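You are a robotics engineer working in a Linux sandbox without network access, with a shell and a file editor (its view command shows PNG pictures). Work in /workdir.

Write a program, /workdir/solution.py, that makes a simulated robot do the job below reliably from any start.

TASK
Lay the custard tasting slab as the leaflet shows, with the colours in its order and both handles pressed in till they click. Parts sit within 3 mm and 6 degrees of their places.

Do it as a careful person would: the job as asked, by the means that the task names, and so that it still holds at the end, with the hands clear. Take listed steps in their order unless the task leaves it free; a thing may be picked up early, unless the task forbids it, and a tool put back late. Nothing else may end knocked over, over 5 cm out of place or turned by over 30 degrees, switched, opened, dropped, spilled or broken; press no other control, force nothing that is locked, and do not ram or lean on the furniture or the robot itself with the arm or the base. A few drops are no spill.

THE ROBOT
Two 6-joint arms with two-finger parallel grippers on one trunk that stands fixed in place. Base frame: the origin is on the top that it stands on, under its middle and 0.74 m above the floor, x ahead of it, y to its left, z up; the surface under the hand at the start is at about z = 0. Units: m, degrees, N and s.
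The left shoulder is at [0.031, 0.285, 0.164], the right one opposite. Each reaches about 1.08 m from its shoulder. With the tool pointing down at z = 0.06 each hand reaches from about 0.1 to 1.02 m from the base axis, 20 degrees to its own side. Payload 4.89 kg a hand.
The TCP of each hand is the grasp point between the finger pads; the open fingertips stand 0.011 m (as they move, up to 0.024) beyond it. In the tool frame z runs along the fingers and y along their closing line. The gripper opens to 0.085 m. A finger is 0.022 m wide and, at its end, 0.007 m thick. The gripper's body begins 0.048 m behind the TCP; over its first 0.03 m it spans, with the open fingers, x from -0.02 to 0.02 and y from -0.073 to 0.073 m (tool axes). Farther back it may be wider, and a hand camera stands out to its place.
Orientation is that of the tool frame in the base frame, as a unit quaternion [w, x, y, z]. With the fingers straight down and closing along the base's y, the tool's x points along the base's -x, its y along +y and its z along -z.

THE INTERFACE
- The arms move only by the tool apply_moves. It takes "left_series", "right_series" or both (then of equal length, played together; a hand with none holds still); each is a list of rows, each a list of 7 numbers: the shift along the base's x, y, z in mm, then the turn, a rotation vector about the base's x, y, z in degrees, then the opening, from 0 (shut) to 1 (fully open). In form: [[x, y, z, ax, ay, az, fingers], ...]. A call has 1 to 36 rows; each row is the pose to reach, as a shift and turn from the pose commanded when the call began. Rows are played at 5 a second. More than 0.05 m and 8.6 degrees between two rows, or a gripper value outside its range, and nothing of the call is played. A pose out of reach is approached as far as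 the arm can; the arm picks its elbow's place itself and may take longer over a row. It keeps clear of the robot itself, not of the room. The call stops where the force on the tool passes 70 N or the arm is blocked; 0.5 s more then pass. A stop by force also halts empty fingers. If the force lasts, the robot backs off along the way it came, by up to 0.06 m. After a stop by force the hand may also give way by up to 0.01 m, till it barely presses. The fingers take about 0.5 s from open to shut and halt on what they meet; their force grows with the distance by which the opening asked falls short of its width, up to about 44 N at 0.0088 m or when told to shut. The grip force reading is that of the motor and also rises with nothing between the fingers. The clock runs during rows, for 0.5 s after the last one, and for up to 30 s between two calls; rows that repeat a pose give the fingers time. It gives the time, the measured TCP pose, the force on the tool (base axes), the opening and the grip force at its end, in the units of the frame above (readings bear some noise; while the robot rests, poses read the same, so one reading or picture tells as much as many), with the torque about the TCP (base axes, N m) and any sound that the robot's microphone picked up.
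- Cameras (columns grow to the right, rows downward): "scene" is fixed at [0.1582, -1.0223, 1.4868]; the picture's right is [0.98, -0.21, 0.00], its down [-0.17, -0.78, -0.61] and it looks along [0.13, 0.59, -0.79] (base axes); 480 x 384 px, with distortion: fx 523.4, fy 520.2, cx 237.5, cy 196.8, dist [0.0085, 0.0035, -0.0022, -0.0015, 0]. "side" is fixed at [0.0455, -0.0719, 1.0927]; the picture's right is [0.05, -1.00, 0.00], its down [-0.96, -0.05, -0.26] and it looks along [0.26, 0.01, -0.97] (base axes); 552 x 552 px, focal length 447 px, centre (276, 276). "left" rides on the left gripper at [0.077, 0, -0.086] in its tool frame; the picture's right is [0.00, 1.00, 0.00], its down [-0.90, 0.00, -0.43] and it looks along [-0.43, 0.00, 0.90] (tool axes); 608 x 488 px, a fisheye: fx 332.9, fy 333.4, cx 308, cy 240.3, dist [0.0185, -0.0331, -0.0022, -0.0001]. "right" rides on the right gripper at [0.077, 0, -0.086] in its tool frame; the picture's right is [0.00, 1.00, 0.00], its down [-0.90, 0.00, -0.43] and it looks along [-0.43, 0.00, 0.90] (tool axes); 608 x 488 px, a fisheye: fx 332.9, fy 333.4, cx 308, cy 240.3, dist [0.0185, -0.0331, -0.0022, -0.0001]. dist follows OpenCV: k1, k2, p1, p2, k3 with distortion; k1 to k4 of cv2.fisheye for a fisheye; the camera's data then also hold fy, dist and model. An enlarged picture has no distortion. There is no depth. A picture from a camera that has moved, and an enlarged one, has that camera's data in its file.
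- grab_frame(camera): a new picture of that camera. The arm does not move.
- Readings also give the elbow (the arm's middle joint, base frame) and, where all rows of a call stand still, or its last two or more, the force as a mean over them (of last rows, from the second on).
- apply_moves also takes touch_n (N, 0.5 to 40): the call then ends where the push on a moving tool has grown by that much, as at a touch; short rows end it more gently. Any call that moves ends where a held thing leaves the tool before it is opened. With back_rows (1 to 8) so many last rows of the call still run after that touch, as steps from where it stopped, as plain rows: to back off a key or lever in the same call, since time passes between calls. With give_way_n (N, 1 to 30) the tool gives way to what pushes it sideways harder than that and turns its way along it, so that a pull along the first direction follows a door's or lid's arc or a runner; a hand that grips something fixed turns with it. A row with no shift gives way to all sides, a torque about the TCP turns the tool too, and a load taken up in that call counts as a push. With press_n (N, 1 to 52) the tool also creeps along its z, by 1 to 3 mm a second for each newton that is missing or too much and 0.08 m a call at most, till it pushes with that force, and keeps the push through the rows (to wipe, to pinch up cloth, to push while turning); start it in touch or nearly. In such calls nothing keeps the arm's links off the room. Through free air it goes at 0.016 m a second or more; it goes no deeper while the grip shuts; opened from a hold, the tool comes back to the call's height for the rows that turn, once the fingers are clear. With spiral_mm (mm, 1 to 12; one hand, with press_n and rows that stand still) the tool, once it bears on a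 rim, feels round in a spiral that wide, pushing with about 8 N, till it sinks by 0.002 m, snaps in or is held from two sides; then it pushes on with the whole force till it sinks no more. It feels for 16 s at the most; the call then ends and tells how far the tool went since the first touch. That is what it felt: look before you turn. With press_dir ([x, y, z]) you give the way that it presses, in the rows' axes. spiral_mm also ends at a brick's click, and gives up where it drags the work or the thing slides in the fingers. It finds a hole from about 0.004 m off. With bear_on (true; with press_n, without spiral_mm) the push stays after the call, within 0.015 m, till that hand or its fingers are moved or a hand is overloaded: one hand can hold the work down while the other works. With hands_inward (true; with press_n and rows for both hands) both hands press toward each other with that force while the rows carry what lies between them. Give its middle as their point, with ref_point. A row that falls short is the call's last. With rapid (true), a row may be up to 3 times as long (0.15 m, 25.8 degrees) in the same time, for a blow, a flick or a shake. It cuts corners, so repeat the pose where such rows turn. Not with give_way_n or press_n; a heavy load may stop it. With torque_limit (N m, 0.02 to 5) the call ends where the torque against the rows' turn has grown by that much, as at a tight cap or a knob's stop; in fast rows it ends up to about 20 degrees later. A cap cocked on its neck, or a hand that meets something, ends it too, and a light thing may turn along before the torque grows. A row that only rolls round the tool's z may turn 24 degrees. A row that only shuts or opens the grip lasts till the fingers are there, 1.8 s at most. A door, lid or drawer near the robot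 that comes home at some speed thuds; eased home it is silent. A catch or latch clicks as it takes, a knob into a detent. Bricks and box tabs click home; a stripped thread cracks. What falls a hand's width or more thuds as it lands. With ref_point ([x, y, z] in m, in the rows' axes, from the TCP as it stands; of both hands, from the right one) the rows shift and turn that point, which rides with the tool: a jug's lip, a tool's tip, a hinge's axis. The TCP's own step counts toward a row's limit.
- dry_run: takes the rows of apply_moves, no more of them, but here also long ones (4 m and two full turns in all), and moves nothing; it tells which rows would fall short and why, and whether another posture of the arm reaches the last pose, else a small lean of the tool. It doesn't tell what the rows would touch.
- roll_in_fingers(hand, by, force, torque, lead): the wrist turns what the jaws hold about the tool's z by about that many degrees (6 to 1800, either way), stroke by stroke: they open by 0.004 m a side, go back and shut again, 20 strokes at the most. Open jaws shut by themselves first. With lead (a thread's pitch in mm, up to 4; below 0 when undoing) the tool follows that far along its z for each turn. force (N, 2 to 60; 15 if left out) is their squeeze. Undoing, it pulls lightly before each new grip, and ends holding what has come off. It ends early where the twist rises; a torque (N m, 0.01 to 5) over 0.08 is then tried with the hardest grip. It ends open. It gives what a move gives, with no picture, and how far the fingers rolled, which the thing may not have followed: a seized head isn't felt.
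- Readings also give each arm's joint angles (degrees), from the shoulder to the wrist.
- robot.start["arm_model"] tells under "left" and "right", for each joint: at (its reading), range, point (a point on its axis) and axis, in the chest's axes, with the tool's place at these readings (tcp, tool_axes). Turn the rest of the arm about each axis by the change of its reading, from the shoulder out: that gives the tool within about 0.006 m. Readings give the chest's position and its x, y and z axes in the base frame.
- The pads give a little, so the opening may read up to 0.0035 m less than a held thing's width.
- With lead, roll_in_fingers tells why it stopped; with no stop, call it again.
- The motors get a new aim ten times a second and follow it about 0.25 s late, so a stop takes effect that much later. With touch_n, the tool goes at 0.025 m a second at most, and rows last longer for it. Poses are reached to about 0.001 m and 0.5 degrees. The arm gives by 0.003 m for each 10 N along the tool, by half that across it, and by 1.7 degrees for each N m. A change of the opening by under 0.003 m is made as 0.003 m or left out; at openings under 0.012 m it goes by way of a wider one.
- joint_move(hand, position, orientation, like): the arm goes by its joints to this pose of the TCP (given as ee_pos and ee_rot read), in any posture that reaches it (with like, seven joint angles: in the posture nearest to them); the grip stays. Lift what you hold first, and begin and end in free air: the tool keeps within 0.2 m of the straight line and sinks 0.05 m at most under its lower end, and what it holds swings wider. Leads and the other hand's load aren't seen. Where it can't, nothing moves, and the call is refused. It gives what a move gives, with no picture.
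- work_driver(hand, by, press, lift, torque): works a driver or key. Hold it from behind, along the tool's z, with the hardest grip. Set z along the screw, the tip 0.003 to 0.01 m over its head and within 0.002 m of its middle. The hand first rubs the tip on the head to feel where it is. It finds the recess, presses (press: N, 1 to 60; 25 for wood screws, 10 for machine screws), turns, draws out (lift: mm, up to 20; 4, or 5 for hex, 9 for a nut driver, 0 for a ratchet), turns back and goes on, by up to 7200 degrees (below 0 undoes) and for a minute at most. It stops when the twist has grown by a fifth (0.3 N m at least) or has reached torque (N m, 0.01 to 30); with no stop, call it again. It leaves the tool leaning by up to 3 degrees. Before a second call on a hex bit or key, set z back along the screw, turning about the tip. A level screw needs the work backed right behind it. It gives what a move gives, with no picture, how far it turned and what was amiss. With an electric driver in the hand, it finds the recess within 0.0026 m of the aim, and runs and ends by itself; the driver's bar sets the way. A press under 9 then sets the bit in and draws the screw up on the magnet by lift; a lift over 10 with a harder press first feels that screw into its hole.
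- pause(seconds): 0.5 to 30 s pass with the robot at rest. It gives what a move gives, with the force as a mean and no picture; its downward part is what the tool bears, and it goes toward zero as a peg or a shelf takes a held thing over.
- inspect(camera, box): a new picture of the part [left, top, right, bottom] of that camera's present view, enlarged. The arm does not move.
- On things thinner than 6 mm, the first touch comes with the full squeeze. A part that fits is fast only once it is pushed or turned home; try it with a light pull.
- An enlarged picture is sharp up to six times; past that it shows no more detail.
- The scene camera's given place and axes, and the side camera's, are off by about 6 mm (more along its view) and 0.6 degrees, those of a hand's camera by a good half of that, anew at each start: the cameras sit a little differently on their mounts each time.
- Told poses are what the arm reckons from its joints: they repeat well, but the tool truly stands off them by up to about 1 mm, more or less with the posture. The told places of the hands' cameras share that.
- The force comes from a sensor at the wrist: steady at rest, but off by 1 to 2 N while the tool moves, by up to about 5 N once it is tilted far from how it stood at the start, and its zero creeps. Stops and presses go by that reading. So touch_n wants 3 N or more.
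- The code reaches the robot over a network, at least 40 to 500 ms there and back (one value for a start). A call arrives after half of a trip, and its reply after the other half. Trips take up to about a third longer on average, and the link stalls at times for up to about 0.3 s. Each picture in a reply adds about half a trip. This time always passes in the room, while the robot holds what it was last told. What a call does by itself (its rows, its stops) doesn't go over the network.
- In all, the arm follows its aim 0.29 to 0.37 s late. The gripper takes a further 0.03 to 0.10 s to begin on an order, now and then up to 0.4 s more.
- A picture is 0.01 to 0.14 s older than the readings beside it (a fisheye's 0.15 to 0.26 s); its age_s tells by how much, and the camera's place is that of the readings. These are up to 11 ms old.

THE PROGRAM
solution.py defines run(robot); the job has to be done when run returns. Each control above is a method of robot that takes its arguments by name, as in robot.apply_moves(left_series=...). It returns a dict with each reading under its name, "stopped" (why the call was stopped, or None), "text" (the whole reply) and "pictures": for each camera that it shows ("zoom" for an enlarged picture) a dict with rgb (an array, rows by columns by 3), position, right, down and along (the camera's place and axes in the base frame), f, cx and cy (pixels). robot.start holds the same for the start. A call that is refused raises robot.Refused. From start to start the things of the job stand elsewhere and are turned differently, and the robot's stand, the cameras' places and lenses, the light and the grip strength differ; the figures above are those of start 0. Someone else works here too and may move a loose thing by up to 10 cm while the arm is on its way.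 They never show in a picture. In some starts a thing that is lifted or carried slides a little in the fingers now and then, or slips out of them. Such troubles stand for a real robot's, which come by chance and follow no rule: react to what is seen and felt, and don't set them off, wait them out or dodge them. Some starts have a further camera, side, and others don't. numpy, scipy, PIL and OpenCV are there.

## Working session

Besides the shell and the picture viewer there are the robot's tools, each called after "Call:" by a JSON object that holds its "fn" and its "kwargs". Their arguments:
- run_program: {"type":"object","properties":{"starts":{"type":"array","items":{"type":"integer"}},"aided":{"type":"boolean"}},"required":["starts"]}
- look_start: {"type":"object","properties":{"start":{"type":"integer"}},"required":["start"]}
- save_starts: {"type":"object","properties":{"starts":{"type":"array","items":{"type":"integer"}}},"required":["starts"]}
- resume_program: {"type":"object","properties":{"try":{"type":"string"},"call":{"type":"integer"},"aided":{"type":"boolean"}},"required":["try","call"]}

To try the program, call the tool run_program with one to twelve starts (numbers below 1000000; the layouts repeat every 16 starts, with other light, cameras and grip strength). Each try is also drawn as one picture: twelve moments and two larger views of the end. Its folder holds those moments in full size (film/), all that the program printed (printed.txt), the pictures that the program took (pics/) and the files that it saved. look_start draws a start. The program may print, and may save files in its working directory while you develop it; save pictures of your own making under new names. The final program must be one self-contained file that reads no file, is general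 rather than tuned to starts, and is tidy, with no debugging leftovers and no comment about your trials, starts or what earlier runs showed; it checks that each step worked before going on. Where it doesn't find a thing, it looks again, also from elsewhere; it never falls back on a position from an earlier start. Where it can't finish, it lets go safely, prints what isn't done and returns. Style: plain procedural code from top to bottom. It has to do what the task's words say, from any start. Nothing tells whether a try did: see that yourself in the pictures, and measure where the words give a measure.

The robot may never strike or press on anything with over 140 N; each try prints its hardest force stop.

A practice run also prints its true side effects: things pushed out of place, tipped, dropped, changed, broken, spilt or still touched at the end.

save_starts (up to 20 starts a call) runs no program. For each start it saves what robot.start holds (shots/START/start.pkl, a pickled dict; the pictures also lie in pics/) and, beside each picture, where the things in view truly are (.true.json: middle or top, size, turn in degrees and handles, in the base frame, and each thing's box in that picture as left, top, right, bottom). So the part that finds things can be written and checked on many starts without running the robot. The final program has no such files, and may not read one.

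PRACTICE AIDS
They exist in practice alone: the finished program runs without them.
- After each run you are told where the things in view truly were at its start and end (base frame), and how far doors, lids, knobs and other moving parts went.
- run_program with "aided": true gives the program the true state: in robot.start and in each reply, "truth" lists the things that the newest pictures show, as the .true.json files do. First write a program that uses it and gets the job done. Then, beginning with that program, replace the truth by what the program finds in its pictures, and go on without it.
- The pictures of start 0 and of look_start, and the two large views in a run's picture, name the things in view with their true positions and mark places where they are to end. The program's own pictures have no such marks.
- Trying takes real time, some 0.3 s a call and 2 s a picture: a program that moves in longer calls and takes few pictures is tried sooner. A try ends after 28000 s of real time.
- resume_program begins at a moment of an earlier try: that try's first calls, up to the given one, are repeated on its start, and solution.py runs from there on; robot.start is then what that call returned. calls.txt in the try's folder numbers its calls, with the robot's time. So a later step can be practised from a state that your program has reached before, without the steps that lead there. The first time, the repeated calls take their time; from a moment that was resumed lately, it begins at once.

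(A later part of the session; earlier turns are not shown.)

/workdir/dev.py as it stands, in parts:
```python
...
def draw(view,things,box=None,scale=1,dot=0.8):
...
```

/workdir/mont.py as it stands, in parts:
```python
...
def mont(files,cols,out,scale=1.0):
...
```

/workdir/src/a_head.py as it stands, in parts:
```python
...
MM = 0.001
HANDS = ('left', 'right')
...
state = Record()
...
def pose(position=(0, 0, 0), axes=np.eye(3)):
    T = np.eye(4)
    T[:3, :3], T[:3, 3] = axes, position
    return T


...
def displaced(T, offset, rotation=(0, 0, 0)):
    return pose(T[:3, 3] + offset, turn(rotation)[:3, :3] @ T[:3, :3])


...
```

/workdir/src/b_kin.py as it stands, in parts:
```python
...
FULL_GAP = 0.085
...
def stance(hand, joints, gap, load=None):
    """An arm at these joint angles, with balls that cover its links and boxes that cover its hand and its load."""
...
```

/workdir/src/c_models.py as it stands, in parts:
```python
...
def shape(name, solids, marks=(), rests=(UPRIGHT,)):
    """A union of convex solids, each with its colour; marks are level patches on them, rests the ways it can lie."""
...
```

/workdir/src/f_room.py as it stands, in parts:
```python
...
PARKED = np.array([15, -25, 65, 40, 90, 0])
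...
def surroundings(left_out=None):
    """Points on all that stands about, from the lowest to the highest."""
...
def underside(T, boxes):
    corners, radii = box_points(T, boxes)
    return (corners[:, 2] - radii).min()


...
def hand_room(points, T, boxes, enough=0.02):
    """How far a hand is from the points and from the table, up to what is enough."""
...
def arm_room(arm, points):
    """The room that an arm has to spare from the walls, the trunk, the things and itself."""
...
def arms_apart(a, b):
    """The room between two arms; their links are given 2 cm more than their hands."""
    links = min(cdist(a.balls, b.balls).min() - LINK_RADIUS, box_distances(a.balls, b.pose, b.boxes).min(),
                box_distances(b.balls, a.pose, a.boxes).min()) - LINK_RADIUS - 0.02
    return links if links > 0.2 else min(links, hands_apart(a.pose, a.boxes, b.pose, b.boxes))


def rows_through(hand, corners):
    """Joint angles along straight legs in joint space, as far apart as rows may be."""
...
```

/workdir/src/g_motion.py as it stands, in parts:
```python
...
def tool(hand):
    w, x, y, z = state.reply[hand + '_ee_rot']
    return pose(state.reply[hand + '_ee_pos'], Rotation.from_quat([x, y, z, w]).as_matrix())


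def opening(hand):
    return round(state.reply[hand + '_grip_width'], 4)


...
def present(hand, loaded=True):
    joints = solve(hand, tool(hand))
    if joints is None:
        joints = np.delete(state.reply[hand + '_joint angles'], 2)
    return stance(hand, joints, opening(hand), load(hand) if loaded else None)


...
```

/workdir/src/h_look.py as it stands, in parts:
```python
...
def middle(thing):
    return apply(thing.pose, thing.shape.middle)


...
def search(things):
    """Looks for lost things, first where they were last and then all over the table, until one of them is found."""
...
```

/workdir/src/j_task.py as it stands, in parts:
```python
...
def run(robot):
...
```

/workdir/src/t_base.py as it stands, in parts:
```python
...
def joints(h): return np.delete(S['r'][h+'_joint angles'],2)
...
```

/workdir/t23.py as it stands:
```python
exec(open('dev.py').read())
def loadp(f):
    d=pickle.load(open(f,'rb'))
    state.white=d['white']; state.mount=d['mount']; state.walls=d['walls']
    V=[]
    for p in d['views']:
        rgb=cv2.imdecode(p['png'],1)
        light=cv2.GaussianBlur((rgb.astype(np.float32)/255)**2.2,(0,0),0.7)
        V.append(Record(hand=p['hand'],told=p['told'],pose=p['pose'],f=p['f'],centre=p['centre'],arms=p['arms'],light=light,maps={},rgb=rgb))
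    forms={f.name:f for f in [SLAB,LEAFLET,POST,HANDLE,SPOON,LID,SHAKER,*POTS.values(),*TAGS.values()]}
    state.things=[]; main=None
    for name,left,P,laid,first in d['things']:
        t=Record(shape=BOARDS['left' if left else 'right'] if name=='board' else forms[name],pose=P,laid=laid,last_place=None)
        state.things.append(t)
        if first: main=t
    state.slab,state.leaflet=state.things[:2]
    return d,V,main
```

View /workdir/v/m.png

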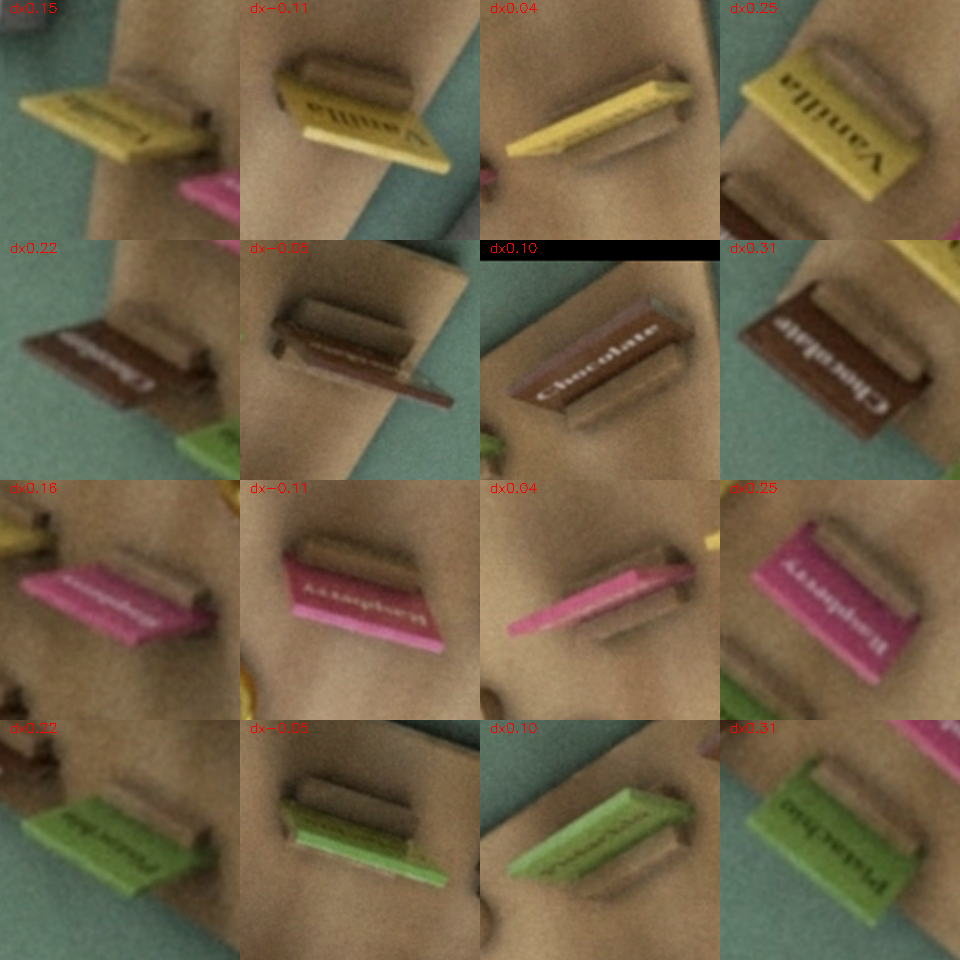

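```bash
cd /workdir && cat > lg.sh <<'E'
#!/bin/bash
# lg.sh rundir from [lines]
sed -n "/$2/,\$p" runs/$1/log.txt | grep -E '^ *[0-9]+ +[0-9]+ ' | grep -v -e register -e recheck | sed -E 's/^ *([0-9]+) +[0-9]+ /\1 /; s/0\.0000/0/g' | awk '/ pic /{printf " <%s>", substr($3,1,3); next} {printf "\n%s", substr($0,1,150)}' | head -${3:-40}; echo
E
chmod +x lg.sh; ./lg.sh 013_start51 'JOB spoon at 58' 12;  ./lg.sh 013_start57 'JOB spoon at 115' 10; ./lg.sh 013_start62 'JOB spoon at 115' 24; ./lg.sh 013_start53 'JOB brown tag' 28;  ./lg.sh 013_start53 'JOB green pot' 24
```

```text
1220 JOB spoon at 58 mm
1220 plan spoon [0.451 -0.287 0.0235] (right 4.4 [0 0 -0.0250] 0.0248 0.0240)
1230 pregrasp spoon 0.753 mm[-0.1 -3.2 -0.0] deg[0.1 0.0 1.0] <078>
1230 MISHAP spoon at 58 mm the spoon is not where it was <079>
1250 plan spoon [0.450 -0.290 0.0233] None
1250 MISHAP spoon at 58 mm no grip on the spoon is free <080>
1280 plan spoon [0.450 -0.290 0.0234] None
1280 MISHAP spoon at 58 mm no grip on the spoon is free <081>
1309 plan spoon [0.450 -0.290 0.0235] None
1309 MISHAP spoon at 58 mm no grip on the spoon is free <082>
1339 plan spoon [0.450 -0.290 0.0235] None


1088 JOB spoon at 115 mm
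1088 plan spoon [0.459 -0.366 0.0233] (right 4.3 [0 0 -0.0250] 0.0248 0.264)
1098 pregrasp spoon 0.806 mm[-0.9 -3.1 -0.4] deg[0.3 -0.6 0.4] <073>
1098 MISHAP spoon at 115 mm the spoon is not where it was <074>
1119 plan spoon [0.456 -0.369 0.0235] None
1119 MISHAP spoon at 115 mm no grip on the spoon is free <075>
1150 plan spoon [0.456 -0.369 0.0235] None
1150 MISHAP spoon at 115 mm no grip on the spoon is free <076>
1180 plan spoon [0.456 -0.369 0.0235] None


1054 JOB spoon at 115 mm
1054 plan spoon [0.450 -0.370 0.0234] (right 4.0 [0 0 -0.0250] 0.0248 0.0138)
1064 pregrasp spoon 0.691 mm[1.7 0.5 -0.3] deg[0.1 -1.4 -0.8] <070>
1068 at mm[0.3 -0.3 -0.3] deg[-0.0 0.0 0.3] (0.800 0.900 0.800) False
1069 grip right spoon 0.0189 0.0088 (0.900 -0.100 0.800)
1071 MISHAP spoon at 115 mm the fingers missed the spoon
1074    | right 1 stopped in row 1 (right hand): the held thing left the tool; the commanded pose is now the measured one
1074 MISHAP spoon at 115 mm the right arm did not get through: stopped in row 1 (right hand): the held thing left the tool; the commanded pose is now  <071>
1092 plan spoon [0.402 -0.342 0.0122] (right 4.8 [0 0 -0.0380] 0.0168 1.0)
1103 MISHAP spoon at 115 mm the right hand touched something on its way <072>
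1129 plan spoon [0.402 -0.342 0.0127] (right 4.6 [0 0 -0.0380] 0.0168 0.348)
1140 MISHAP spoon at 115 mm the right hand touched something on its way <073>
1166 plan spoon [0.402 -0.342 0.0123] (right 4.6 [0 0 -0.0380] 0.0168 0.852)
1176 MISHAP spoon at 115 mm the right hand touched something on its way <074>
1203 plan spoon [0.402 -0.342 0.0130] (right 4.7 [0 0 -0.0380] 0.0168 14.0)
1212 pregrasp spoon 0.926 mm[-0.0 -0.1 -0.6] deg[0.3 0.4 -0.1] <075>
1216 MISHAP spoon at 115 mm the right hand touched something on its way <076>
1243 plan spoon [0.401 -0.342 0.0127] (right 5.2 [0 0 -0.0380] 0.0168 0.159)
1254 MISHAP spoon at 115 mm the right hand touched something on its way

759 JOB brown tag at -35 mm
759 plan brown tag [0.219 -0.173 0.0263] (right 0.907 [0 0 0.0280] 0.0190 0.734)
767 pregrasp brown tag 0.863 mm[1.7 0.9 0.1] deg[0.2 1.0 -0.1] <045>
772 at mm[0.4 -0.0 -0.3] deg[0.3 -0.2 0.1] (-0.600 0.300 0.900) False
773 grip right brown tag 0.0029 0.0030 (-1.2 0.300 0.800)
775    | right 7 stopped in row 7 (right hand): the held thing left the tool; the commanded pose is now the measured one
775 MISHAP brown tag at -35 mm the brown tag slipped out <046>
796 plan brown tag [0.241 -0.167 0.0161] (right 4.4 [0 0 0.0100] 0.0596 16.3)
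806 pregrasp brown tag 0.957 mm[0.1 -0.2 0.2] deg[-0.5 -0.6 0.1] <047>
810 at mm[-0.1 -0.1 0.2] deg[0.3 -0.5 -0.1] (-1.5 -0.100 -1.1) False
811    | right 1 stopped in row 1 (right hand): the held thing left the tool; the commanded pose is now the measured one
811 grip right brown tag 0 0.0436 (-1.6 -1.3 1.9)
813 MISHAP brown tag at -35 mm the fingers missed the brown tag <048>
833 plan brown tag [0.236 -0.154 0.0170] (right 4.5 [0 0 0.0100] 0.0596 21.8)
843 pregrasp brown tag 0.946 mm[0.1 -0.2 0.4] deg[-0.6 -1.3 -0.2] <049>
847 at mm[-0.1 -0.1 0.2] deg[0.1 -0.3 -0.0] (-1.3 -0.900 -1.0) False
849 grip right brown tag 0.0131 0.0436 (-0.100 -4.6 14.2)
851 MISHAP brown tag at -35 mm the fingers missed the brown tag <050>
872 plan brown tag [0.229 -0.131 0.0068] None
872 MISHAP brown tag at -35 mm no grip on the brown tag is free <051>
895 plan brown tag [0.229 -0.131 0.0070] None
895 MISHAP brown tag at -35 mm no grip on the brown tag is free <052>
918 plan brown tag [0.229 -0.131 0.0067] None
918 MISHAP brown tag at -35 mm no grip on the brown tag is free <053>
941 plan brown tag [0.229 -0.131 0.0068] None
941 MISHAP brown tag at -35 mm no grip on the brown tag is free

399 JOB green pot at 105 mm
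399 plan green pot [0.340 0.472 0.0265] (left 0.943 [0 0 0.0300] 0.0724 0.614)
407 pregrasp green pot 0.946 mm[-0.4 -0.6 0.8] deg[-0.0 -0.7 0.1] <023>
412 at mm[-0.1 -0.2 -0.4] deg[0.1 -0.1 0.1] (-0.400 0.200 0.800) False
414 grip left green pot 0.0547 0.0564 (-1.0 0.200 1.0)
416 carry left 0.574 None
422    | left 19 stopped in row 6 (left hand): the held thing left the tool; the commanded pose is now the measured one
422 MISHAP green pot at 105 mm the green pot slipped out <024>
446 plan green pot [0.402 0.412 0.0264] (left 0.864 [0 0 0.0300] 0.0724 0.659)
457 pregrasp green pot 0.152 mm[0.1 -0.0 0.0] deg[0.1 -0.0 0.0] <025>
457 MISHAP green pot at 105 mm the green pot is not where it was <026>
485 plan green pot [0.308 0.429 0.0265] (left 1.6 [0 0 0.0300] 0.0724 1.1)
495 pregrasp green pot 0.920 mm[-0.2 -0.5 0.7] deg[0.5 -0.9 -0.1] <027>
500 at mm[0.0 0.5 0.4] deg[-0.4 0.2 -0.3] (0.500 0 0.900) False
502 grip left green pot 0.0543 0.0564 (-0.200 -0.300 4.3)
504 carry left 0.553 None
519 hold green pot 0.831 mm[-1.2 0.1 0.7] deg[0.5 0.1 0.1] <028>
525 lower 4 mm[-0.6 0.4 -0.7] deg[-0.0 -0.2 -0.3] (0.500 0.800 1.9) True 0
530 verify green pot (0.934) 0.0009 0.564 mm[-0.3 0.2 -0.8] deg[-0.6 0.1 -2.3] <029>
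530 JOB lid at -105 mm
530 plan lid [0.452 0.292 0.0244] (left 0.673 [0 0 0.0245] 0.0320 0.387)
540 pregrasp lid 0.986 mm[0.2 0.2 0.1] deg[-0.2 -0.2 0.1] <030>
545 at mm[0.3 -0.2 0.9] deg[0.2 -0.2 -0.0] (-0.500 0.100 0.900) False
```

```bash
cd /workdir && cat > t30.py <<'E'
exec(open('t23.py').read())
# usage: run:num[:kind[:radius]] ...  crops round the main thing (or nearest of a kind to xyz)
ims=[]; N=int(sys.argv[1]); cols=int(sys.argv[2])
for a in sys.argv[3:]:
    run,num,*rest=a.split(':'); f=glob.glob(f'runs/{run}/{int(num):03d}_*.pkl')[0]
    d,V,t=loadp(f)
    if d['T'] is not None: t.pose=d['T']
    r=float(rest[0]) if rest else .07
    c=np.array([float(x) for x in rest[1].split(',')]) if len(rest)>1 and rest[1] else middle(t)
    for k,v in enumerate(V):
        if len(rest)>2 and str(k) not in rest[2]: continue
        im=draw(v,[x for x in state.things if x.pose is not None and (x is t or np.linalg.norm(middle(x)-c)<r+x.shape.radius)],(c,r,N),dot=.6)
        cv2.putText(im,f'{run[-2:]}:{num}',(2,12),0,0.45,(0,0,255),1); ims.append(im)
mont(ims,cols,'v/m.png')
E
OMP_NUM_THREADS=1 python t30.py 360 4 013_start51:78 013_start51:79:.07:.45,-.29,.02:013 013_start62:70 013_start62:71:.08:.41,-.345,.02:013 013_start53:46:.06:.24,-.167,.016:01 013_start53:47:.05 013_start53:50:.06:.23,-.13,.01:2
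```

```text
(no output)
```

View /workdir/v/m.png

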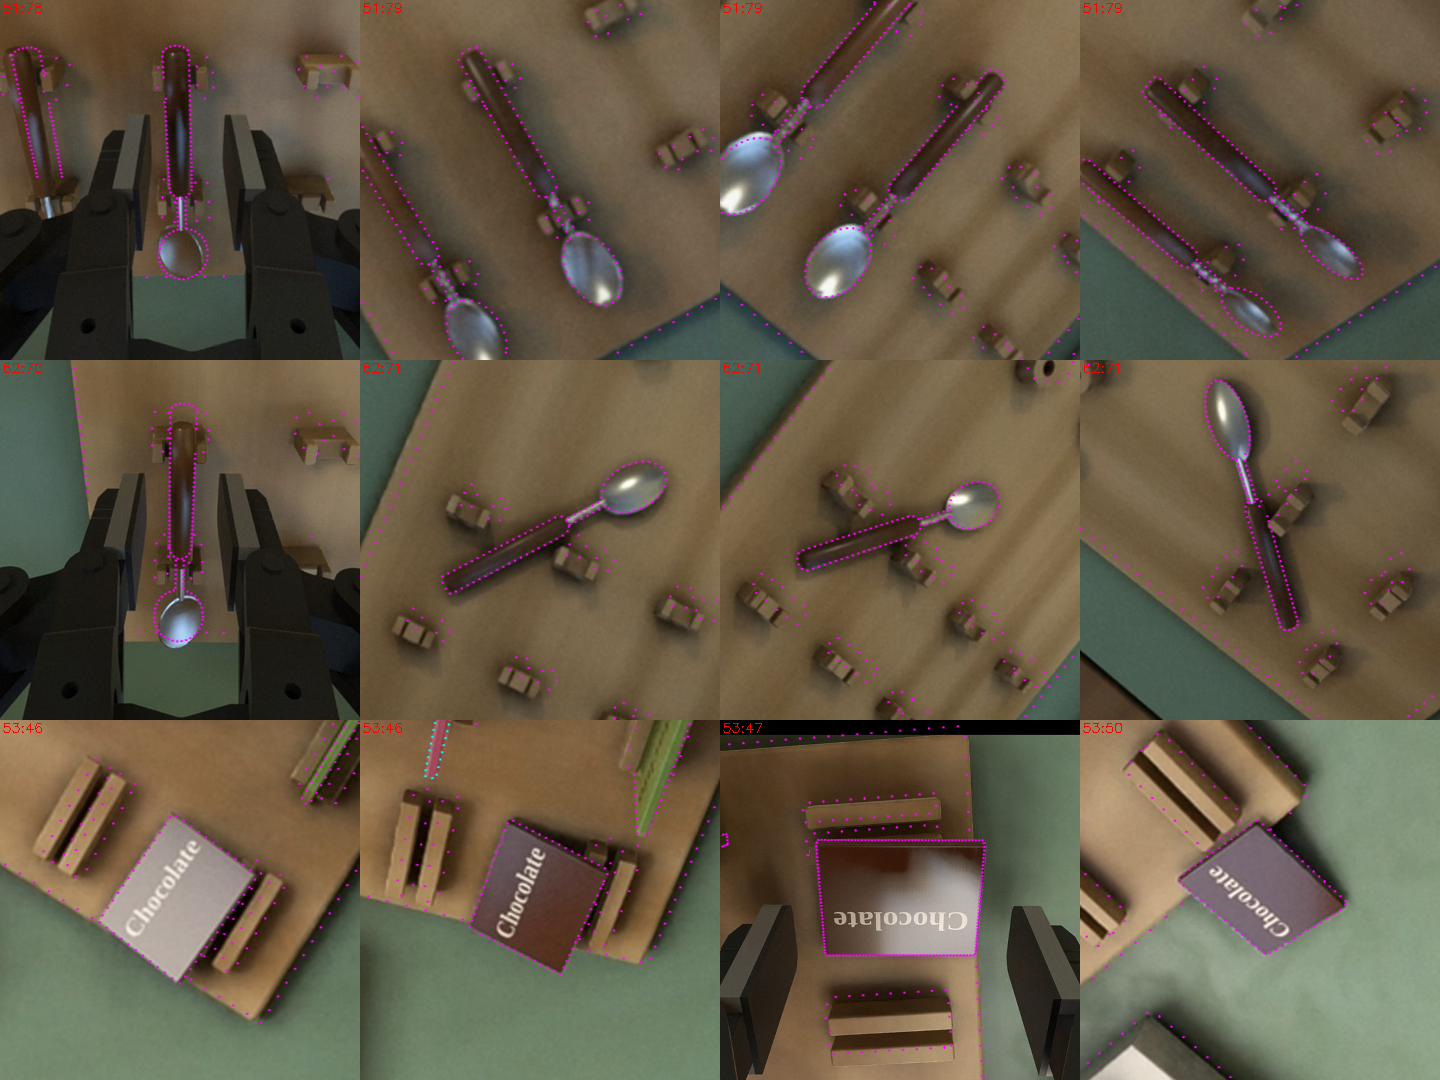

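```bash
cd /workdir && ./lg.sh 013_start52 'JOB brown tag' 21; ./lg.sh 013_start62 'JOB yellow tag' 24; ./lg.sh 013_start58 'JOB pink pot' 20 | cut -c1-120; ./lg.sh 013_start56 'JOB lid at -35' 16| cut -c1-120;  ./lg.sh 013_start56 'JOB yellow tag' 20| cut -c1-120; ./lg.sh 013_start57 'JOB green pot' 10| cut -c1-120
```

```text
612 JOB brown tag at -35 mm
612 plan brown tag [0.179 -0.202 0.0270] (right 1.0 [0 0 0.0280] 0.0190 15.0)
616    | right 13 head pan, tilt: [13.0, 64.7]
617    | right 1 head pan, tilt: [13.0, 64.7]
619    | right 5 head pan, tilt: [13.0, 64.7]
619 pregrasp brown tag 0.927 mm[0.6 0.7 0.1] deg[-0.5 1.8 0.8] <042>
620    | right 1 head pan, tilt: [13.0, 64.7]
621    | right 1 head pan, tilt: [13.0, 64.7]
622    | right 1 head pan, tilt: [13.0, 64.7]
624    | right 5 head pan, tilt: [13.0, 64.7]
624 at mm[0.1 0.6 -0.4] deg[-0.0 -0.1 0.3] (0.100 0.100 0.100) False
625    | right 1 head pan, tilt: [13.0, 64.7]
625 grip right brown tag 0.0028 0.0030 (1.0 0.200 0.600)
626    | right 8 head pan, tilt: [13.0, 64.7] / stopped in row 5 (right hand): the held thing left the tool; the commanded pose is now the measured on
626 MISHAP brown tag at -35 mm the brown tag slipped out
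627    | right 1 head pan, tilt: [13.0, 64.7]
629    | right 5 head pan, tilt: [13.0, 64.7]
630    | right 1 head pan, tilt: [13.0, 64.7]
632    | right 7 head pan, tilt: [13.0, 64.7]
636    | right 15 head pan, tilt: [13.0, 64.7]


562 JOB yellow tag at -105 mm
562 plan yellow tag [0.275 -0.218 0.0275] (right 0.924 [0 0 0.0280] 0.0190 0.309)
569 pregrasp yellow tag 0.310 mm[-0.6 -0.1 0.0] deg[0.0 -0.2 -0.3] <038>
569 MISHAP yellow tag at -105 mm the yellow tag is not where it was <039>
588 plan yellow tag [0.280 -0.219 0.0271] (right 0.920 [0 0 0.0280] 0.0190 0.104)
602 pregrasp yellow tag 1.000 mm[0.4 0.2 0.1] deg[-0.1 0.0 -0.2] <040>
606 at mm[0.1 0.1 -0.1] deg[-0.0 -0.2 0.2] (-0.200 0.400 0.200) False
607 grip right yellow tag 0.0029 0.0030 (-1.4 0.700 0.600)
608    | right 7 stopped in row 6 (right hand): the held thing left the tool; the commanded pose is now the measured one
608 MISHAP yellow tag at -105 mm the yellow tag slipped out <041>
629 plan yellow tag [0.282 -0.227 0.0275] (right 0.926 [0 0 0.0280] 0.0190 4.0)
641 pregrasp yellow tag 0.995 mm[0.4 0.1 0.0] deg[-0.2 0.2 -0.2] <042>
646 at mm[-0.3 -0.3 -0.0] deg[0.0 -0.4 0.4] (0.800 1.7 0.100) False
647 grip right yellow tag 0.0029 0.0030 (-0.300 1.0 0.700)
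649 carry right 0.555 None
659 hold yellow tag 0.973 mm[0.8 -0.9 1.9] deg[0.3 -0.0 0.5] <043>
664 lower 4 mm[0.2 0.1 6.9] deg[0.2 -0.2 0.4] (0.800 0.700 -0.500) True 0
666 lower 7 mm[0.4 -0.0 0.2] deg[0.2 0.2 0.3] (1.3 0.800 1.3) True 0
670 verify yellow tag (0.973) 0.0013 0.906 mm[0.2 -1.0 -0.7] deg[0.1 -0.2 0.9] <044>
670 JOB brown tag at -35 mm
670 plan brown tag [0.218 -0.226 0.0234] (right 1.1 [0 0 0.0280] 0.0190 4.0)
677 pregrasp brown tag 0.875 mm[1.6 0.4 0.0] deg[0.2 -1.9 0.6] <045>
680 at mm[0.5 -0.3 -0.1] deg[-0.3 0.2 0.2] (0.600 1.5 0.300) False


339 JOB pink pot at 35 mm
339 plan pink pot [0.254 0.373 0.0272] (left 1.1 [0 0 0.0300] 0.0724 15.5)
348 pregrasp pink pot 0.979 mm[-0.2 0.1 0.2] deg[-0.5 -1.3 0.0] <019>
353 at mm[0.2 0.1 0.2] deg[0.2 0.0 -0.1] (0.300 -0.200 -0.900) False
355 grip left pink pot 0.0552 0.0564 (0.400 -0.100 -1.3)
357 carry left 0.667 None
372 hold pink pot 0.840 mm[-0.9 -0.1 0.5] deg[-0.2 -2.1 -0.1] <020>
378 lower 4 mm[-0.3 1.4 4.6] deg[0.5 -0.0 0.2] (0.700 0.200 -1.3) True 0
380 lower 7 mm[0.3 0.9 3.6] deg[0.4 -0.1 0.2] (2.0 -0.100 -1.3) True 0
381 lower 10 mm[0.4 1.2 2.9] deg[0.3 -0.2 0.2] (2.0 -1.0 -2.2) True 0
398 spiral 14.5, 53.9, -62.8]
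399 lower 7 mm[-4.4 -1.8 -4.4] deg[0.5 0.9 -3.9] (4.4 1.2 3.5) False 0
405 verify pink pot (0.703) 0.0056 7.6 mm[-2.4 -4.0 -4.9] deg[-7.0 3.0 -3.1] <021>
405 MISHAP pink pot at 35 mm the pink pot does not sit right
405 plan pink pot [0.356 -0.0628 0.0274] (right 0.837 [0 0 0.0300] 0.0724 7.5)
417 pregrasp pink pot 0.696 mm[-0.4 -0.2 -0.2] deg[-1.0 -0.9 0.3] <022>
422 at mm[0.3 0.2 -0.8] deg[0.0 0.4 -0.1] (0.700 1.3 0.100) False
424 grip right pink pot 0.0552 0.0564 (0.600 0.500 1.1)
426    | right 8 stopped in row 8 (right hand): the held thing left the tool; the commanded pose is now the measured one


496 JOB lid at -35 mm
496 plan lid [0.527 0.257 0.0249] (left 0.928 [0 0 0.0245] 0.0320 0.807)
504 pregrasp lid 0.999 mm[-0.0 0.9 -0.3] deg[0.5 -0.6 0.0] <030>
509 at mm[-0.1 -0.1 0.2] deg[0.0 0.1 -0.1] (0 0 0.400) False
510 grip left lid 0.0160 0.0160 (0 -0.100 1.4)
512 carry left 0.514 None
519    | left 11 stopped in row 5 (left hand): the held thing left the tool; the commanded pose is now the measured one
519 MISHAP lid at -35 mm the lid slipped out <031>
540 plan lid [0.494 0.168 0.0211] (left 1.1 [0 0 0.0245] 0.0320 14.6)
556 pregrasp lid 1.0 mm[-0.1 -0.4 -0.3] deg[0.3 0.3 0.0] <032>
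561 at mm[-0.0 0.7 -0.7] deg[0.0 0.0 -0.1] (-1.2 0 -0.200) False
562 grip left lid 0.0160 0.0160 (-1.3 -0.300 0.400)
565 carry left 0.513 None
573 hold lid 0.948 mm[0.8 0.3 -0.6] deg[-0.0 -0.4 -0.0] <033>
580 lower 4 mm[0.6 0.2 0.2] deg[0.0 0.0 0.1] (0.200 0.100 1.2) True 0


686 JOB yellow tag at -105 mm
686 plan yellow tag [0.293 -0.269 0.0276] (right 0.915 [0 0 0.0280] 0.0190 0.750)
707 pregrasp yellow tag 0.973 mm[-0.3 -0.6 -0.1] deg[-0.1 -0.7 0.5] <041>
712 at mm[0.3 -0.0 -0.1] deg[-0.5 0.2 0.1] (0.200 -0.400 -0.500) False
714 grip right yellow tag 0.0028 0.0030 (0.400 -0.100 -0.300)
716 carry right 0.509 None
727 hold yellow tag 0.983 mm[-1.1 0.4 1.2] deg[0.2 -0.8 0.2] <042>
734 lower 4 mm[0.1 1.1 2.8] deg[-0.4 -0.1 -0.1] (0.500 -0.500 0.300) True 0
735 lower 7 mm[0.2 0.7 2.6] deg[0.0 -0.0 -0.1] (0.600 0 0.500) True 0
736 lower 10 mm[0.3 0.8 2.6] deg[0.0 -0.0 -0.1] (0.300 -0.200 0.700) True 0
743 spiral -120.0]
745 lower 7 mm[-0.8 1.7 2.7] deg[-0.8 -0.4 -0.2] (0.600 -0.900 0) True 0
745 MISHAP yellow tag at -105 mm the yellow tag does not go into its place
747 carry right 0.519 None
762 hold yellow tag 1.000 mm[0.6 -0.2 2.3] deg[-0.1 -0.2 -0.1] <043>
769 lower 4 mm[-0.5 0.9 0.1] deg[-0.1 -0.2 0.3] (0.400 -0.700 0.200) True 0
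775 verify yellow tag (1.0) 0.0012 0.454 mm[-0.3 1.1 0.4] deg[0.2 -0.4 0.1] <044>
775 JOB brown tag at -35 mm
775 plan brown tag [0.232 -0.269 0.0272] (right 1.1 [0 0 0.0280] 0.0190 14.9)


369 JOB green pot at 105 mm
369 plan green pot [0.339 0.452 0.0273] (left 0.878 [0 0 0.0300] 0.0724 0.647)
377 pregrasp green pot 0.865 mm[0.3 -1.4 0.1] deg[1.0 -0.5 0.0] <023>
382 at mm[0.3 0.2 -0.3] deg[-0.5 -0.2 -0.1] (-0.100 -0.500 0.600) False
384 grip left green pot 0.0552 0.0564 (-0.100 -0.300 -0.200)
385    | left 7 stopped in row 5 (left hand): the held thing left the tool; the commanded pose is now the measured one
385 MISHAP green pot at 105 mm the green pot slipped out <024>
406 plan green pot [0.342 0.446 0.0271] (left 0.863 [0 0 0.0300] 0.0724 0.754)
415 pregrasp green pot 0.843 mm[0.7 -0.6 0.4] deg[0.7 -0.6 0.0] <025>
```

```bash
cd /workdir && grep -h verify runs/013_start*/log.txt | python -c "
import sys,re,collections,numpy as np
D=collections.defaultdict(list)
for l in sys.stdin:
    m=re.search(r'verify (?:\w+ )?(\w+) \((.*?)\) (\S+) (\S+) mm\[(.*?)\] deg\[(.*?)\]',l)
    D[m[1]].append([max(map(float,m[2].split())),float(m[3])*1e3,float(m[4]),*map(float,m[5].split())])
for k,v in D.items():
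    v=np.array(v); print(k,len(v),'support min/med',v[:,0].min(),np.median(v[:,0]),'dist med/90/max',np.percentile(v[:,1],[50,90,100]).round(1),'deg',np.percentile(v[:,2],[50,90,100]).round(1),'z med',np.median(v[:,5]))
"; grep -h pregrasp runs/013_start*/log.txt | python -c "
import sys,re,collections,numpy as np
D=collections.defaultdict(list)
for l in sys.stdin:
    m=re.search(r'pregrasp (?:\w+ )?(\w+) (\S+) mm\[(.*?)\]',l)
    D[m[1]].append([float(m[2]),np.linalg.norm([*map(float,m[3].split())])])
for k,v in D.items():
    v=np.array(v); print(k,len(v),np.sort(v[:,0])[:8].round(2),np.median(v[:,0]),np.sort(v[:,1])[-6:].round(1))
"; grep -h ' hold ' runs/013_start*/log.txt | grep -v again | python -c "
import sys,re,collections,numpy as np
D=collections.defaultdict(list)
for l in sys.stdin:
    m=re.search(r'hold (?:\w+ )?(\w+) (\S+) mm\[(.*?)\] deg\[(.*?)\]',l)
    D[m[1]].append([float(m[2]),np.linalg.norm([*map(float,m[3].split())]),np.linalg.norm([*map(float,m[4].split())])])
for k,v in D.items():
    v=np.array(v); print(k,len(v),np.sort(v[:,0])[:6].round(2),np.median(v[:,0]),np.sort(v[:,1])[-6:].round(1),np.sort(v[:,2])[-6:].round(1))
"; grep -c spiral runs/013_start*/log.txt | tr '\n' ' '; grep -h 'hold again' runs/013_start*/log.txt | wc -l
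```

```text
handle 36 support min/med 0.968 0.9884999999999999 dist med/90/max [0.4 0.6 0.9] deg [0.4 0.8 0.9] z med 0.2
pot 73 support min/med 0.587 0.898 dist med/90/max [0.8 1.2 5.6] deg [0.6 1.  7.6] z med -0.5
lid 72 support min/med 0.814 0.937 dist med/90/max [0.9 1.4 1.7] deg [0.5 1.6 2.7] z med 0.2
tag 67 support min/med 0.815 0.982 dist med/90/max [0.7 1.7 4.3] deg [0.5 1.2 3.1] z med 0.0
shaker 16 support min/med 0.824 0.9105000000000001 dist med/90/max [0.9 1.1 1.2] deg [0.7 1.4 1.4] z med 0.6
spoon 66 support min/med 0.819 0.951 dist med/90/max [1.  1.4 2.7] deg [  2.2   6.4 178.4] z med -0.6
handle 24 [0.95 0.96 0.96 0.96 0.97 0.97 0.97 0.97] 0.977 [0.8 0.9 0.9 1.  1.  1.2]
pot 53 [0.15 0.7  0.72 0.72 0.72 0.73 0.74 0.75] 0.901 [1.4 1.5 1.5 1.6 1.8 1.8]
lid 49 [0.9  0.9  0.92 0.92 0.96 0.96 0.96 0.96] 0.994 [0.9 0.9 0.9 1.  1.1 1.4]
tag 50 [0.31 0.76 0.78 0.79 0.8  0.83 0.85 0.86] 0.9615 [1.6 1.9 2.  2.1 2.6 2.8]
shaker 11 [0.36 0.82 0.86 0.86 0.86 0.87 0.88 0.88] 0.868 [0.9 1.  1.1 1.4 1.5 2.6]
spoon 48 [0.69 0.75 0.76 0.78 0.78 0.78 0.79 0.79] 0.8605 [2.7 2.7 2.7 3.2 3.2 3.3]
handle 47 [0.86 0.88 0.89 0.92 0.92 0.92] 0.975 [2.1 2.2 2.2 2.4 2.8 3.2] [ 4.3  4.5  4.7  6.6 13.9 16. ]
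pot 51 [0.74 0.75 0.76 0.76 0.78 0.78] 0.841 [1.5 1.8 1.9 2.3 3.  5.2] [2.1 2.2 2.4 2.6 2.7 3.6]
lid 49 [0.88 0.88 0.88 0.89 0.89 0.9 ] 0.928 [1.9 1.9 2.  2.  2.5 2.5] [1.3 1.9 2.  2.2 2.7 3. ]
tag 47 [0.65 0.82 0.88 0.89 0.89 0.9 ] 0.956 [2.2 2.4 2.4 2.8 4.4 4.6] [1.3 1.3 1.4 1.6 1.7 2.3]
shaker 12 [0.81 0.84 0.85 0.86 0.87 0.89] 0.8895 [0.9 1.  1.1 1.5 1.8 2.6] [0.7 0.8 1.  1.1 1.6 1.7]
spoon 92 [0.64 0.74 0.74 0.75 0.75 0.76] 0.872 [2.9 3.  3.  3.2 3.7 4.1] [24.8 24.9 24.9 25.3 26.2 26.3]
runs/013_start49/log.txt:0 runs/013_start50/log.txt:1 runs/013_start51/log.txt:4 runs/013_start52/log.txt:0 runs/013_start53/log.txt:0 runs/013_start54/log.txt:3 runs/013_start55/log.txt:2 runs/013_start56/log.txt:1 runs/013_start57/log.txt:1 runs/013_start58/log.txt:1 runs/013_start59/log.txt:0 runs/013_start62/log.txt:1 5
```

```bash
cd /workdir && OMP_NUM_THREADS=1 python t30.py 460 3 013_start58:20:.045 013_start58:22:.045 013_start58:21:.05 013_start57:23:.045; ./lg.sh 013_start58 'JOB pink pot' 34 | tail -15| cut -c1-120; grep -h -A3 'grip.* pot' runs/013_start*/log.txt | grep ' grip ' | awk '{print $5,$7}' | sort | uniq -c | awk '{printf "%s:%s×%s ",$2,$3,$1}'
```

```text
426 MISHAP pink pot at 35 mm the pink pot slipped out <023>
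442 plan pink pot [0.341 -0.0506 0.0392] (right 0.770 [0 0 0.0300] 0.0724 0.706)
453 pregrasp pink pot 0.796 mm[-0.5 -0.2 -0.2] deg[0.3 -0.7 -0.0] <024>
458 at mm[0.3 -0.4 -0.8] deg[0.4 0.2 0.3] (1.2 0.700 0.100) False
460 grip right pink pot 0.0548 0.0564 (1.1 0.200 0.400)
462 carry right 0.388 None
471 hold pink pot 0.901 mm[0.1 0.2 -0.2] deg[0.4 0.1 -0.1] <025>
475 lower 4 mm[-0.3 0.0 -0.2] deg[0.2 0.1 -0.1] (1.0 0.900 1.1) True 0
480 verify pink pot (0.906) 0.0004 0.661 mm[0.2 0.1 -0.3] deg[-0.6 -0.2 0.6] <026>
480 JOB green pot at 105 mm
480 plan green pot [0.341 0.373 0.0273] (left 1.0 [0 0 0.0300] 0.0724 0.772)
490 pregrasp green pot 0.837 mm[-0.9 0.1 -0.3] deg[0.2 0.5 0.1] <027>
495 at mm[-0.6 0.0 0.3] deg[-0.0 0.1 0.3] (-0.100 -0.500 0.100) False
496 grip left green pot 0.0552 0.0564 (-0.300 0.500 0.300)

brown:0.0541×2 brown:0.0544×1 brown:0.0547×2 brown:0.0548×1 brown:0.0552×4 brown:0.0553×2 green:0.0540×1 green:0.0541×1 green:0.0542×1 green:0.0543×1 green:0.0544×1 green:0.0547×1 green:0.0548×1 green:0.0549×1 green:0.0551×1 green:0.0552×5 pink:0.0540×1 pink:0.0541×1 pink:0.0544×2 pink:0.0547×2 pink:0.0548×1 pink:0.0549×1 pink:0.0551×1 pink:0.0552×4 pink:0.0553×1 yellow:0.0543×1 yellow:0.0544×2 yellow:0.0547×1 yellow:0.0548×1 yellow:0.0549×1 yellow:0.0552×5 yellow:0.0553×1 
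```

View /workdir/v/m.png

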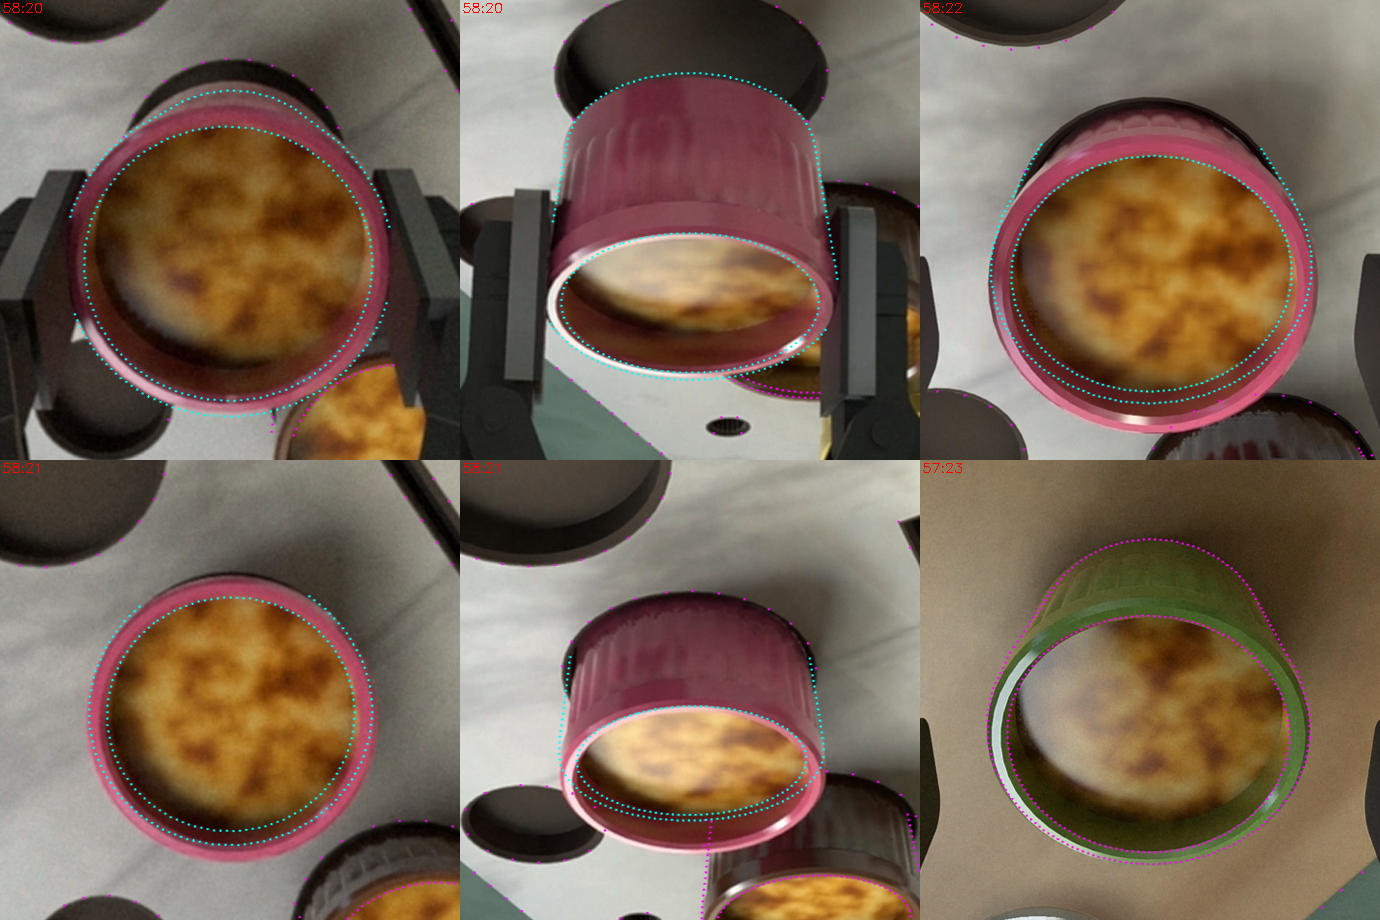

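```bash
cd /workdir && cat > t31.py <<'E'
exec(open('t23.py').read())
class Fake:
    class Refused(Exception): pass
    def __init__(s,tools,gaps): s.T=dict(tools); s.g=dict(gaps); s.rows=0
    def reply(s):
        r={'stopped':None,'text':'','t':0}
        for h in HANDS:
            x,y,z,w=Rotation.from_matrix(s.T[h][:3,:3]).as_quat(); r[h+'_ee_pos']=s.T[h][:3,3]; r[h+'_ee_rot']=[w,x,y,z]; r[h+'_grip_width']=s.g[h]
        return r
    def apply_moves(s,**k):
        for h in HANDS:
            if h+'_series' in k:
                row=k[h+'_series'][-1]; s.rows+=len(k[h+'_series']); s.T[h]=displaced(s.T[h],np.array(row[:3])*MM,row[3:6])
                s.g[h]=max(row[6]*FULL_GAP,state.holds[h].width if h in state.holds else 0)
        return s.reply()
def dev_reply(*a): pass
def fake(d,t):
    state.holds={h:Record(**x,thing=t) for h,x in d['holds'].items()}
    state.gaps={h:0 if h in state.holds else FULL_GAP for h in HANDS}; state.clicks=0
    state.robot=Fake(d['tools'],{h:state.holds[h].width if h in state.holds else FULL_GAP for h in HANDS}); state.reply=state.robot.reply()
E
cat > t32.py <<'E'
exec(open('t31.py').read())
f=glob.glob('runs/013_start50/*hold_yellow_tag.pkl')[0]; d,V,t=loadp(f); fake(d,t)
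print({h:present(h).joints.round() for h in HANDS},{h:tool(h)[:3,3].round(3) for h in HANDS})
other=present('right'); last=present('left'); first=stance('left',PARKED,FULL_GAP); P=surroundings()
for q in rows_through('left',[first.joints,last.joints]):
    a=stance('left',q,FULL_GAP); print(q.round(),a.pose[:3,3].round(3),np.round([arm_room(a,P),hand_room(P,a.pose,a.boxes),underside(a.pose,a.boxes),arms_apart(a,other)],3))
E
OMP_NUM_THREADS=1 python t32.py; ./lg.sh 013_start50 'JOB yellow tag' 16 | cut -c1-100
```

```text
{'left': array([ 70., -34., 151., 137., 128.,  22.]), 'right': array([ 55.,  27.,  97., 124.,  90., -35.])} {'left': array([0.166, 0.17 , 0.193]), 'right': array([0.303, 0.16 , 0.083])}
[ 19. -26.  71.  47.  93.   2.] [0.212 0.238 0.582] [0.167 0.02  0.568 0.154]
[ 23. -26.  78.  54.  96.   3.] [0.228 0.228 0.554] [0.166 0.02  0.538 0.147]
[ 27. -27.  84.  61.  98.   5.] [0.241 0.216 0.526] [0.152 0.02  0.507 0.114]
[ 31. -28.  90.  68. 101.   6.] [0.25  0.203 0.496] [0.138 0.02  0.475 0.081]
[ 35. -28.  96.  75. 104.   8.] [0.254 0.19  0.465] [0.125 0.02  0.442 0.047]
[ 39. -29. 102.  82. 106.   9.] [0.256 0.178 0.434] [0.111 0.02  0.409 0.012]
[ 43. -29. 108.  89. 109.  11.] [0.253 0.167 0.403] [ 0.098  0.02   0.376 -0.021]
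[ 47. -30. 114.  96. 112.  13.] [0.247 0.157 0.371] [ 0.085  0.02   0.343 -0.051]
[ 51. -31. 120. 102. 114.  14.] [0.238 0.15  0.339] [ 0.072  0.02   0.31  -0.059]
[ 54. -31. 126. 109. 117.  16.] [0.226 0.146 0.308] [ 0.06   0.02   0.277 -0.042]
[ 58. -32. 132. 116. 120.  17.] [0.213 0.146 0.278] [ 0.048  0.02   0.246 -0.032]
[ 62. -33. 139. 123. 122.  19.] [0.197 0.15  0.248] [ 0.037  0.02   0.215 -0.022]
[ 66. -33. 145. 130. 125.  20.] [0.181 0.158 0.22 ] [0.027 0.02  0.186 0.002]
[ 70. -34. 151. 137. 128.  22.] [0.166 0.17  0.193] [0.017 0.02  0.159 0.033]

758 JOB yellow tag at -105 mm
758 plan yellow tag [0.293 -0.170 0.0277] (right 0.947 [0 0 0.0280] 0.0190 0.634)
772 pregrasp yellow tag 0.924 mm[-0.1 -0.9 -0.0] deg[-0.2 0.2 -0.3] <038>
779 at mm[-0.2 0.6 0.5] deg[-0.1 -0.3 -0.0] (0 -0.100 0.700) False
780 grip right yellow tag 0.0028 0.0030 (0.200 -0.100 1.2)
783 carry right 0.618 None
790 MISHAP yellow tag at -105 mm the left arm finds no free way
792 carry right 0.618 None
797 MISHAP yellow tag at -105 mm the left arm finds no free way
800 carry right 0.618 None
805 MISHAP yellow tag at -105 mm the left arm finds no free way
808 carry right 0.618 None
819 hold yellow tag 0.907 mm[0.2 0.7 0.9] deg[0.1 -0.6 -0.4] <039>
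828 lower 4 mm[-0.5 -0.0 0.0] deg[-0.1 0.2 0.0] (-0.100 0.200 1.1) True 0
834 verify yellow tag (0.995) 0.0016 0.329 mm[-0.6 -0.2 -1.5] deg[0.0 0.3 0.1] <040>
```

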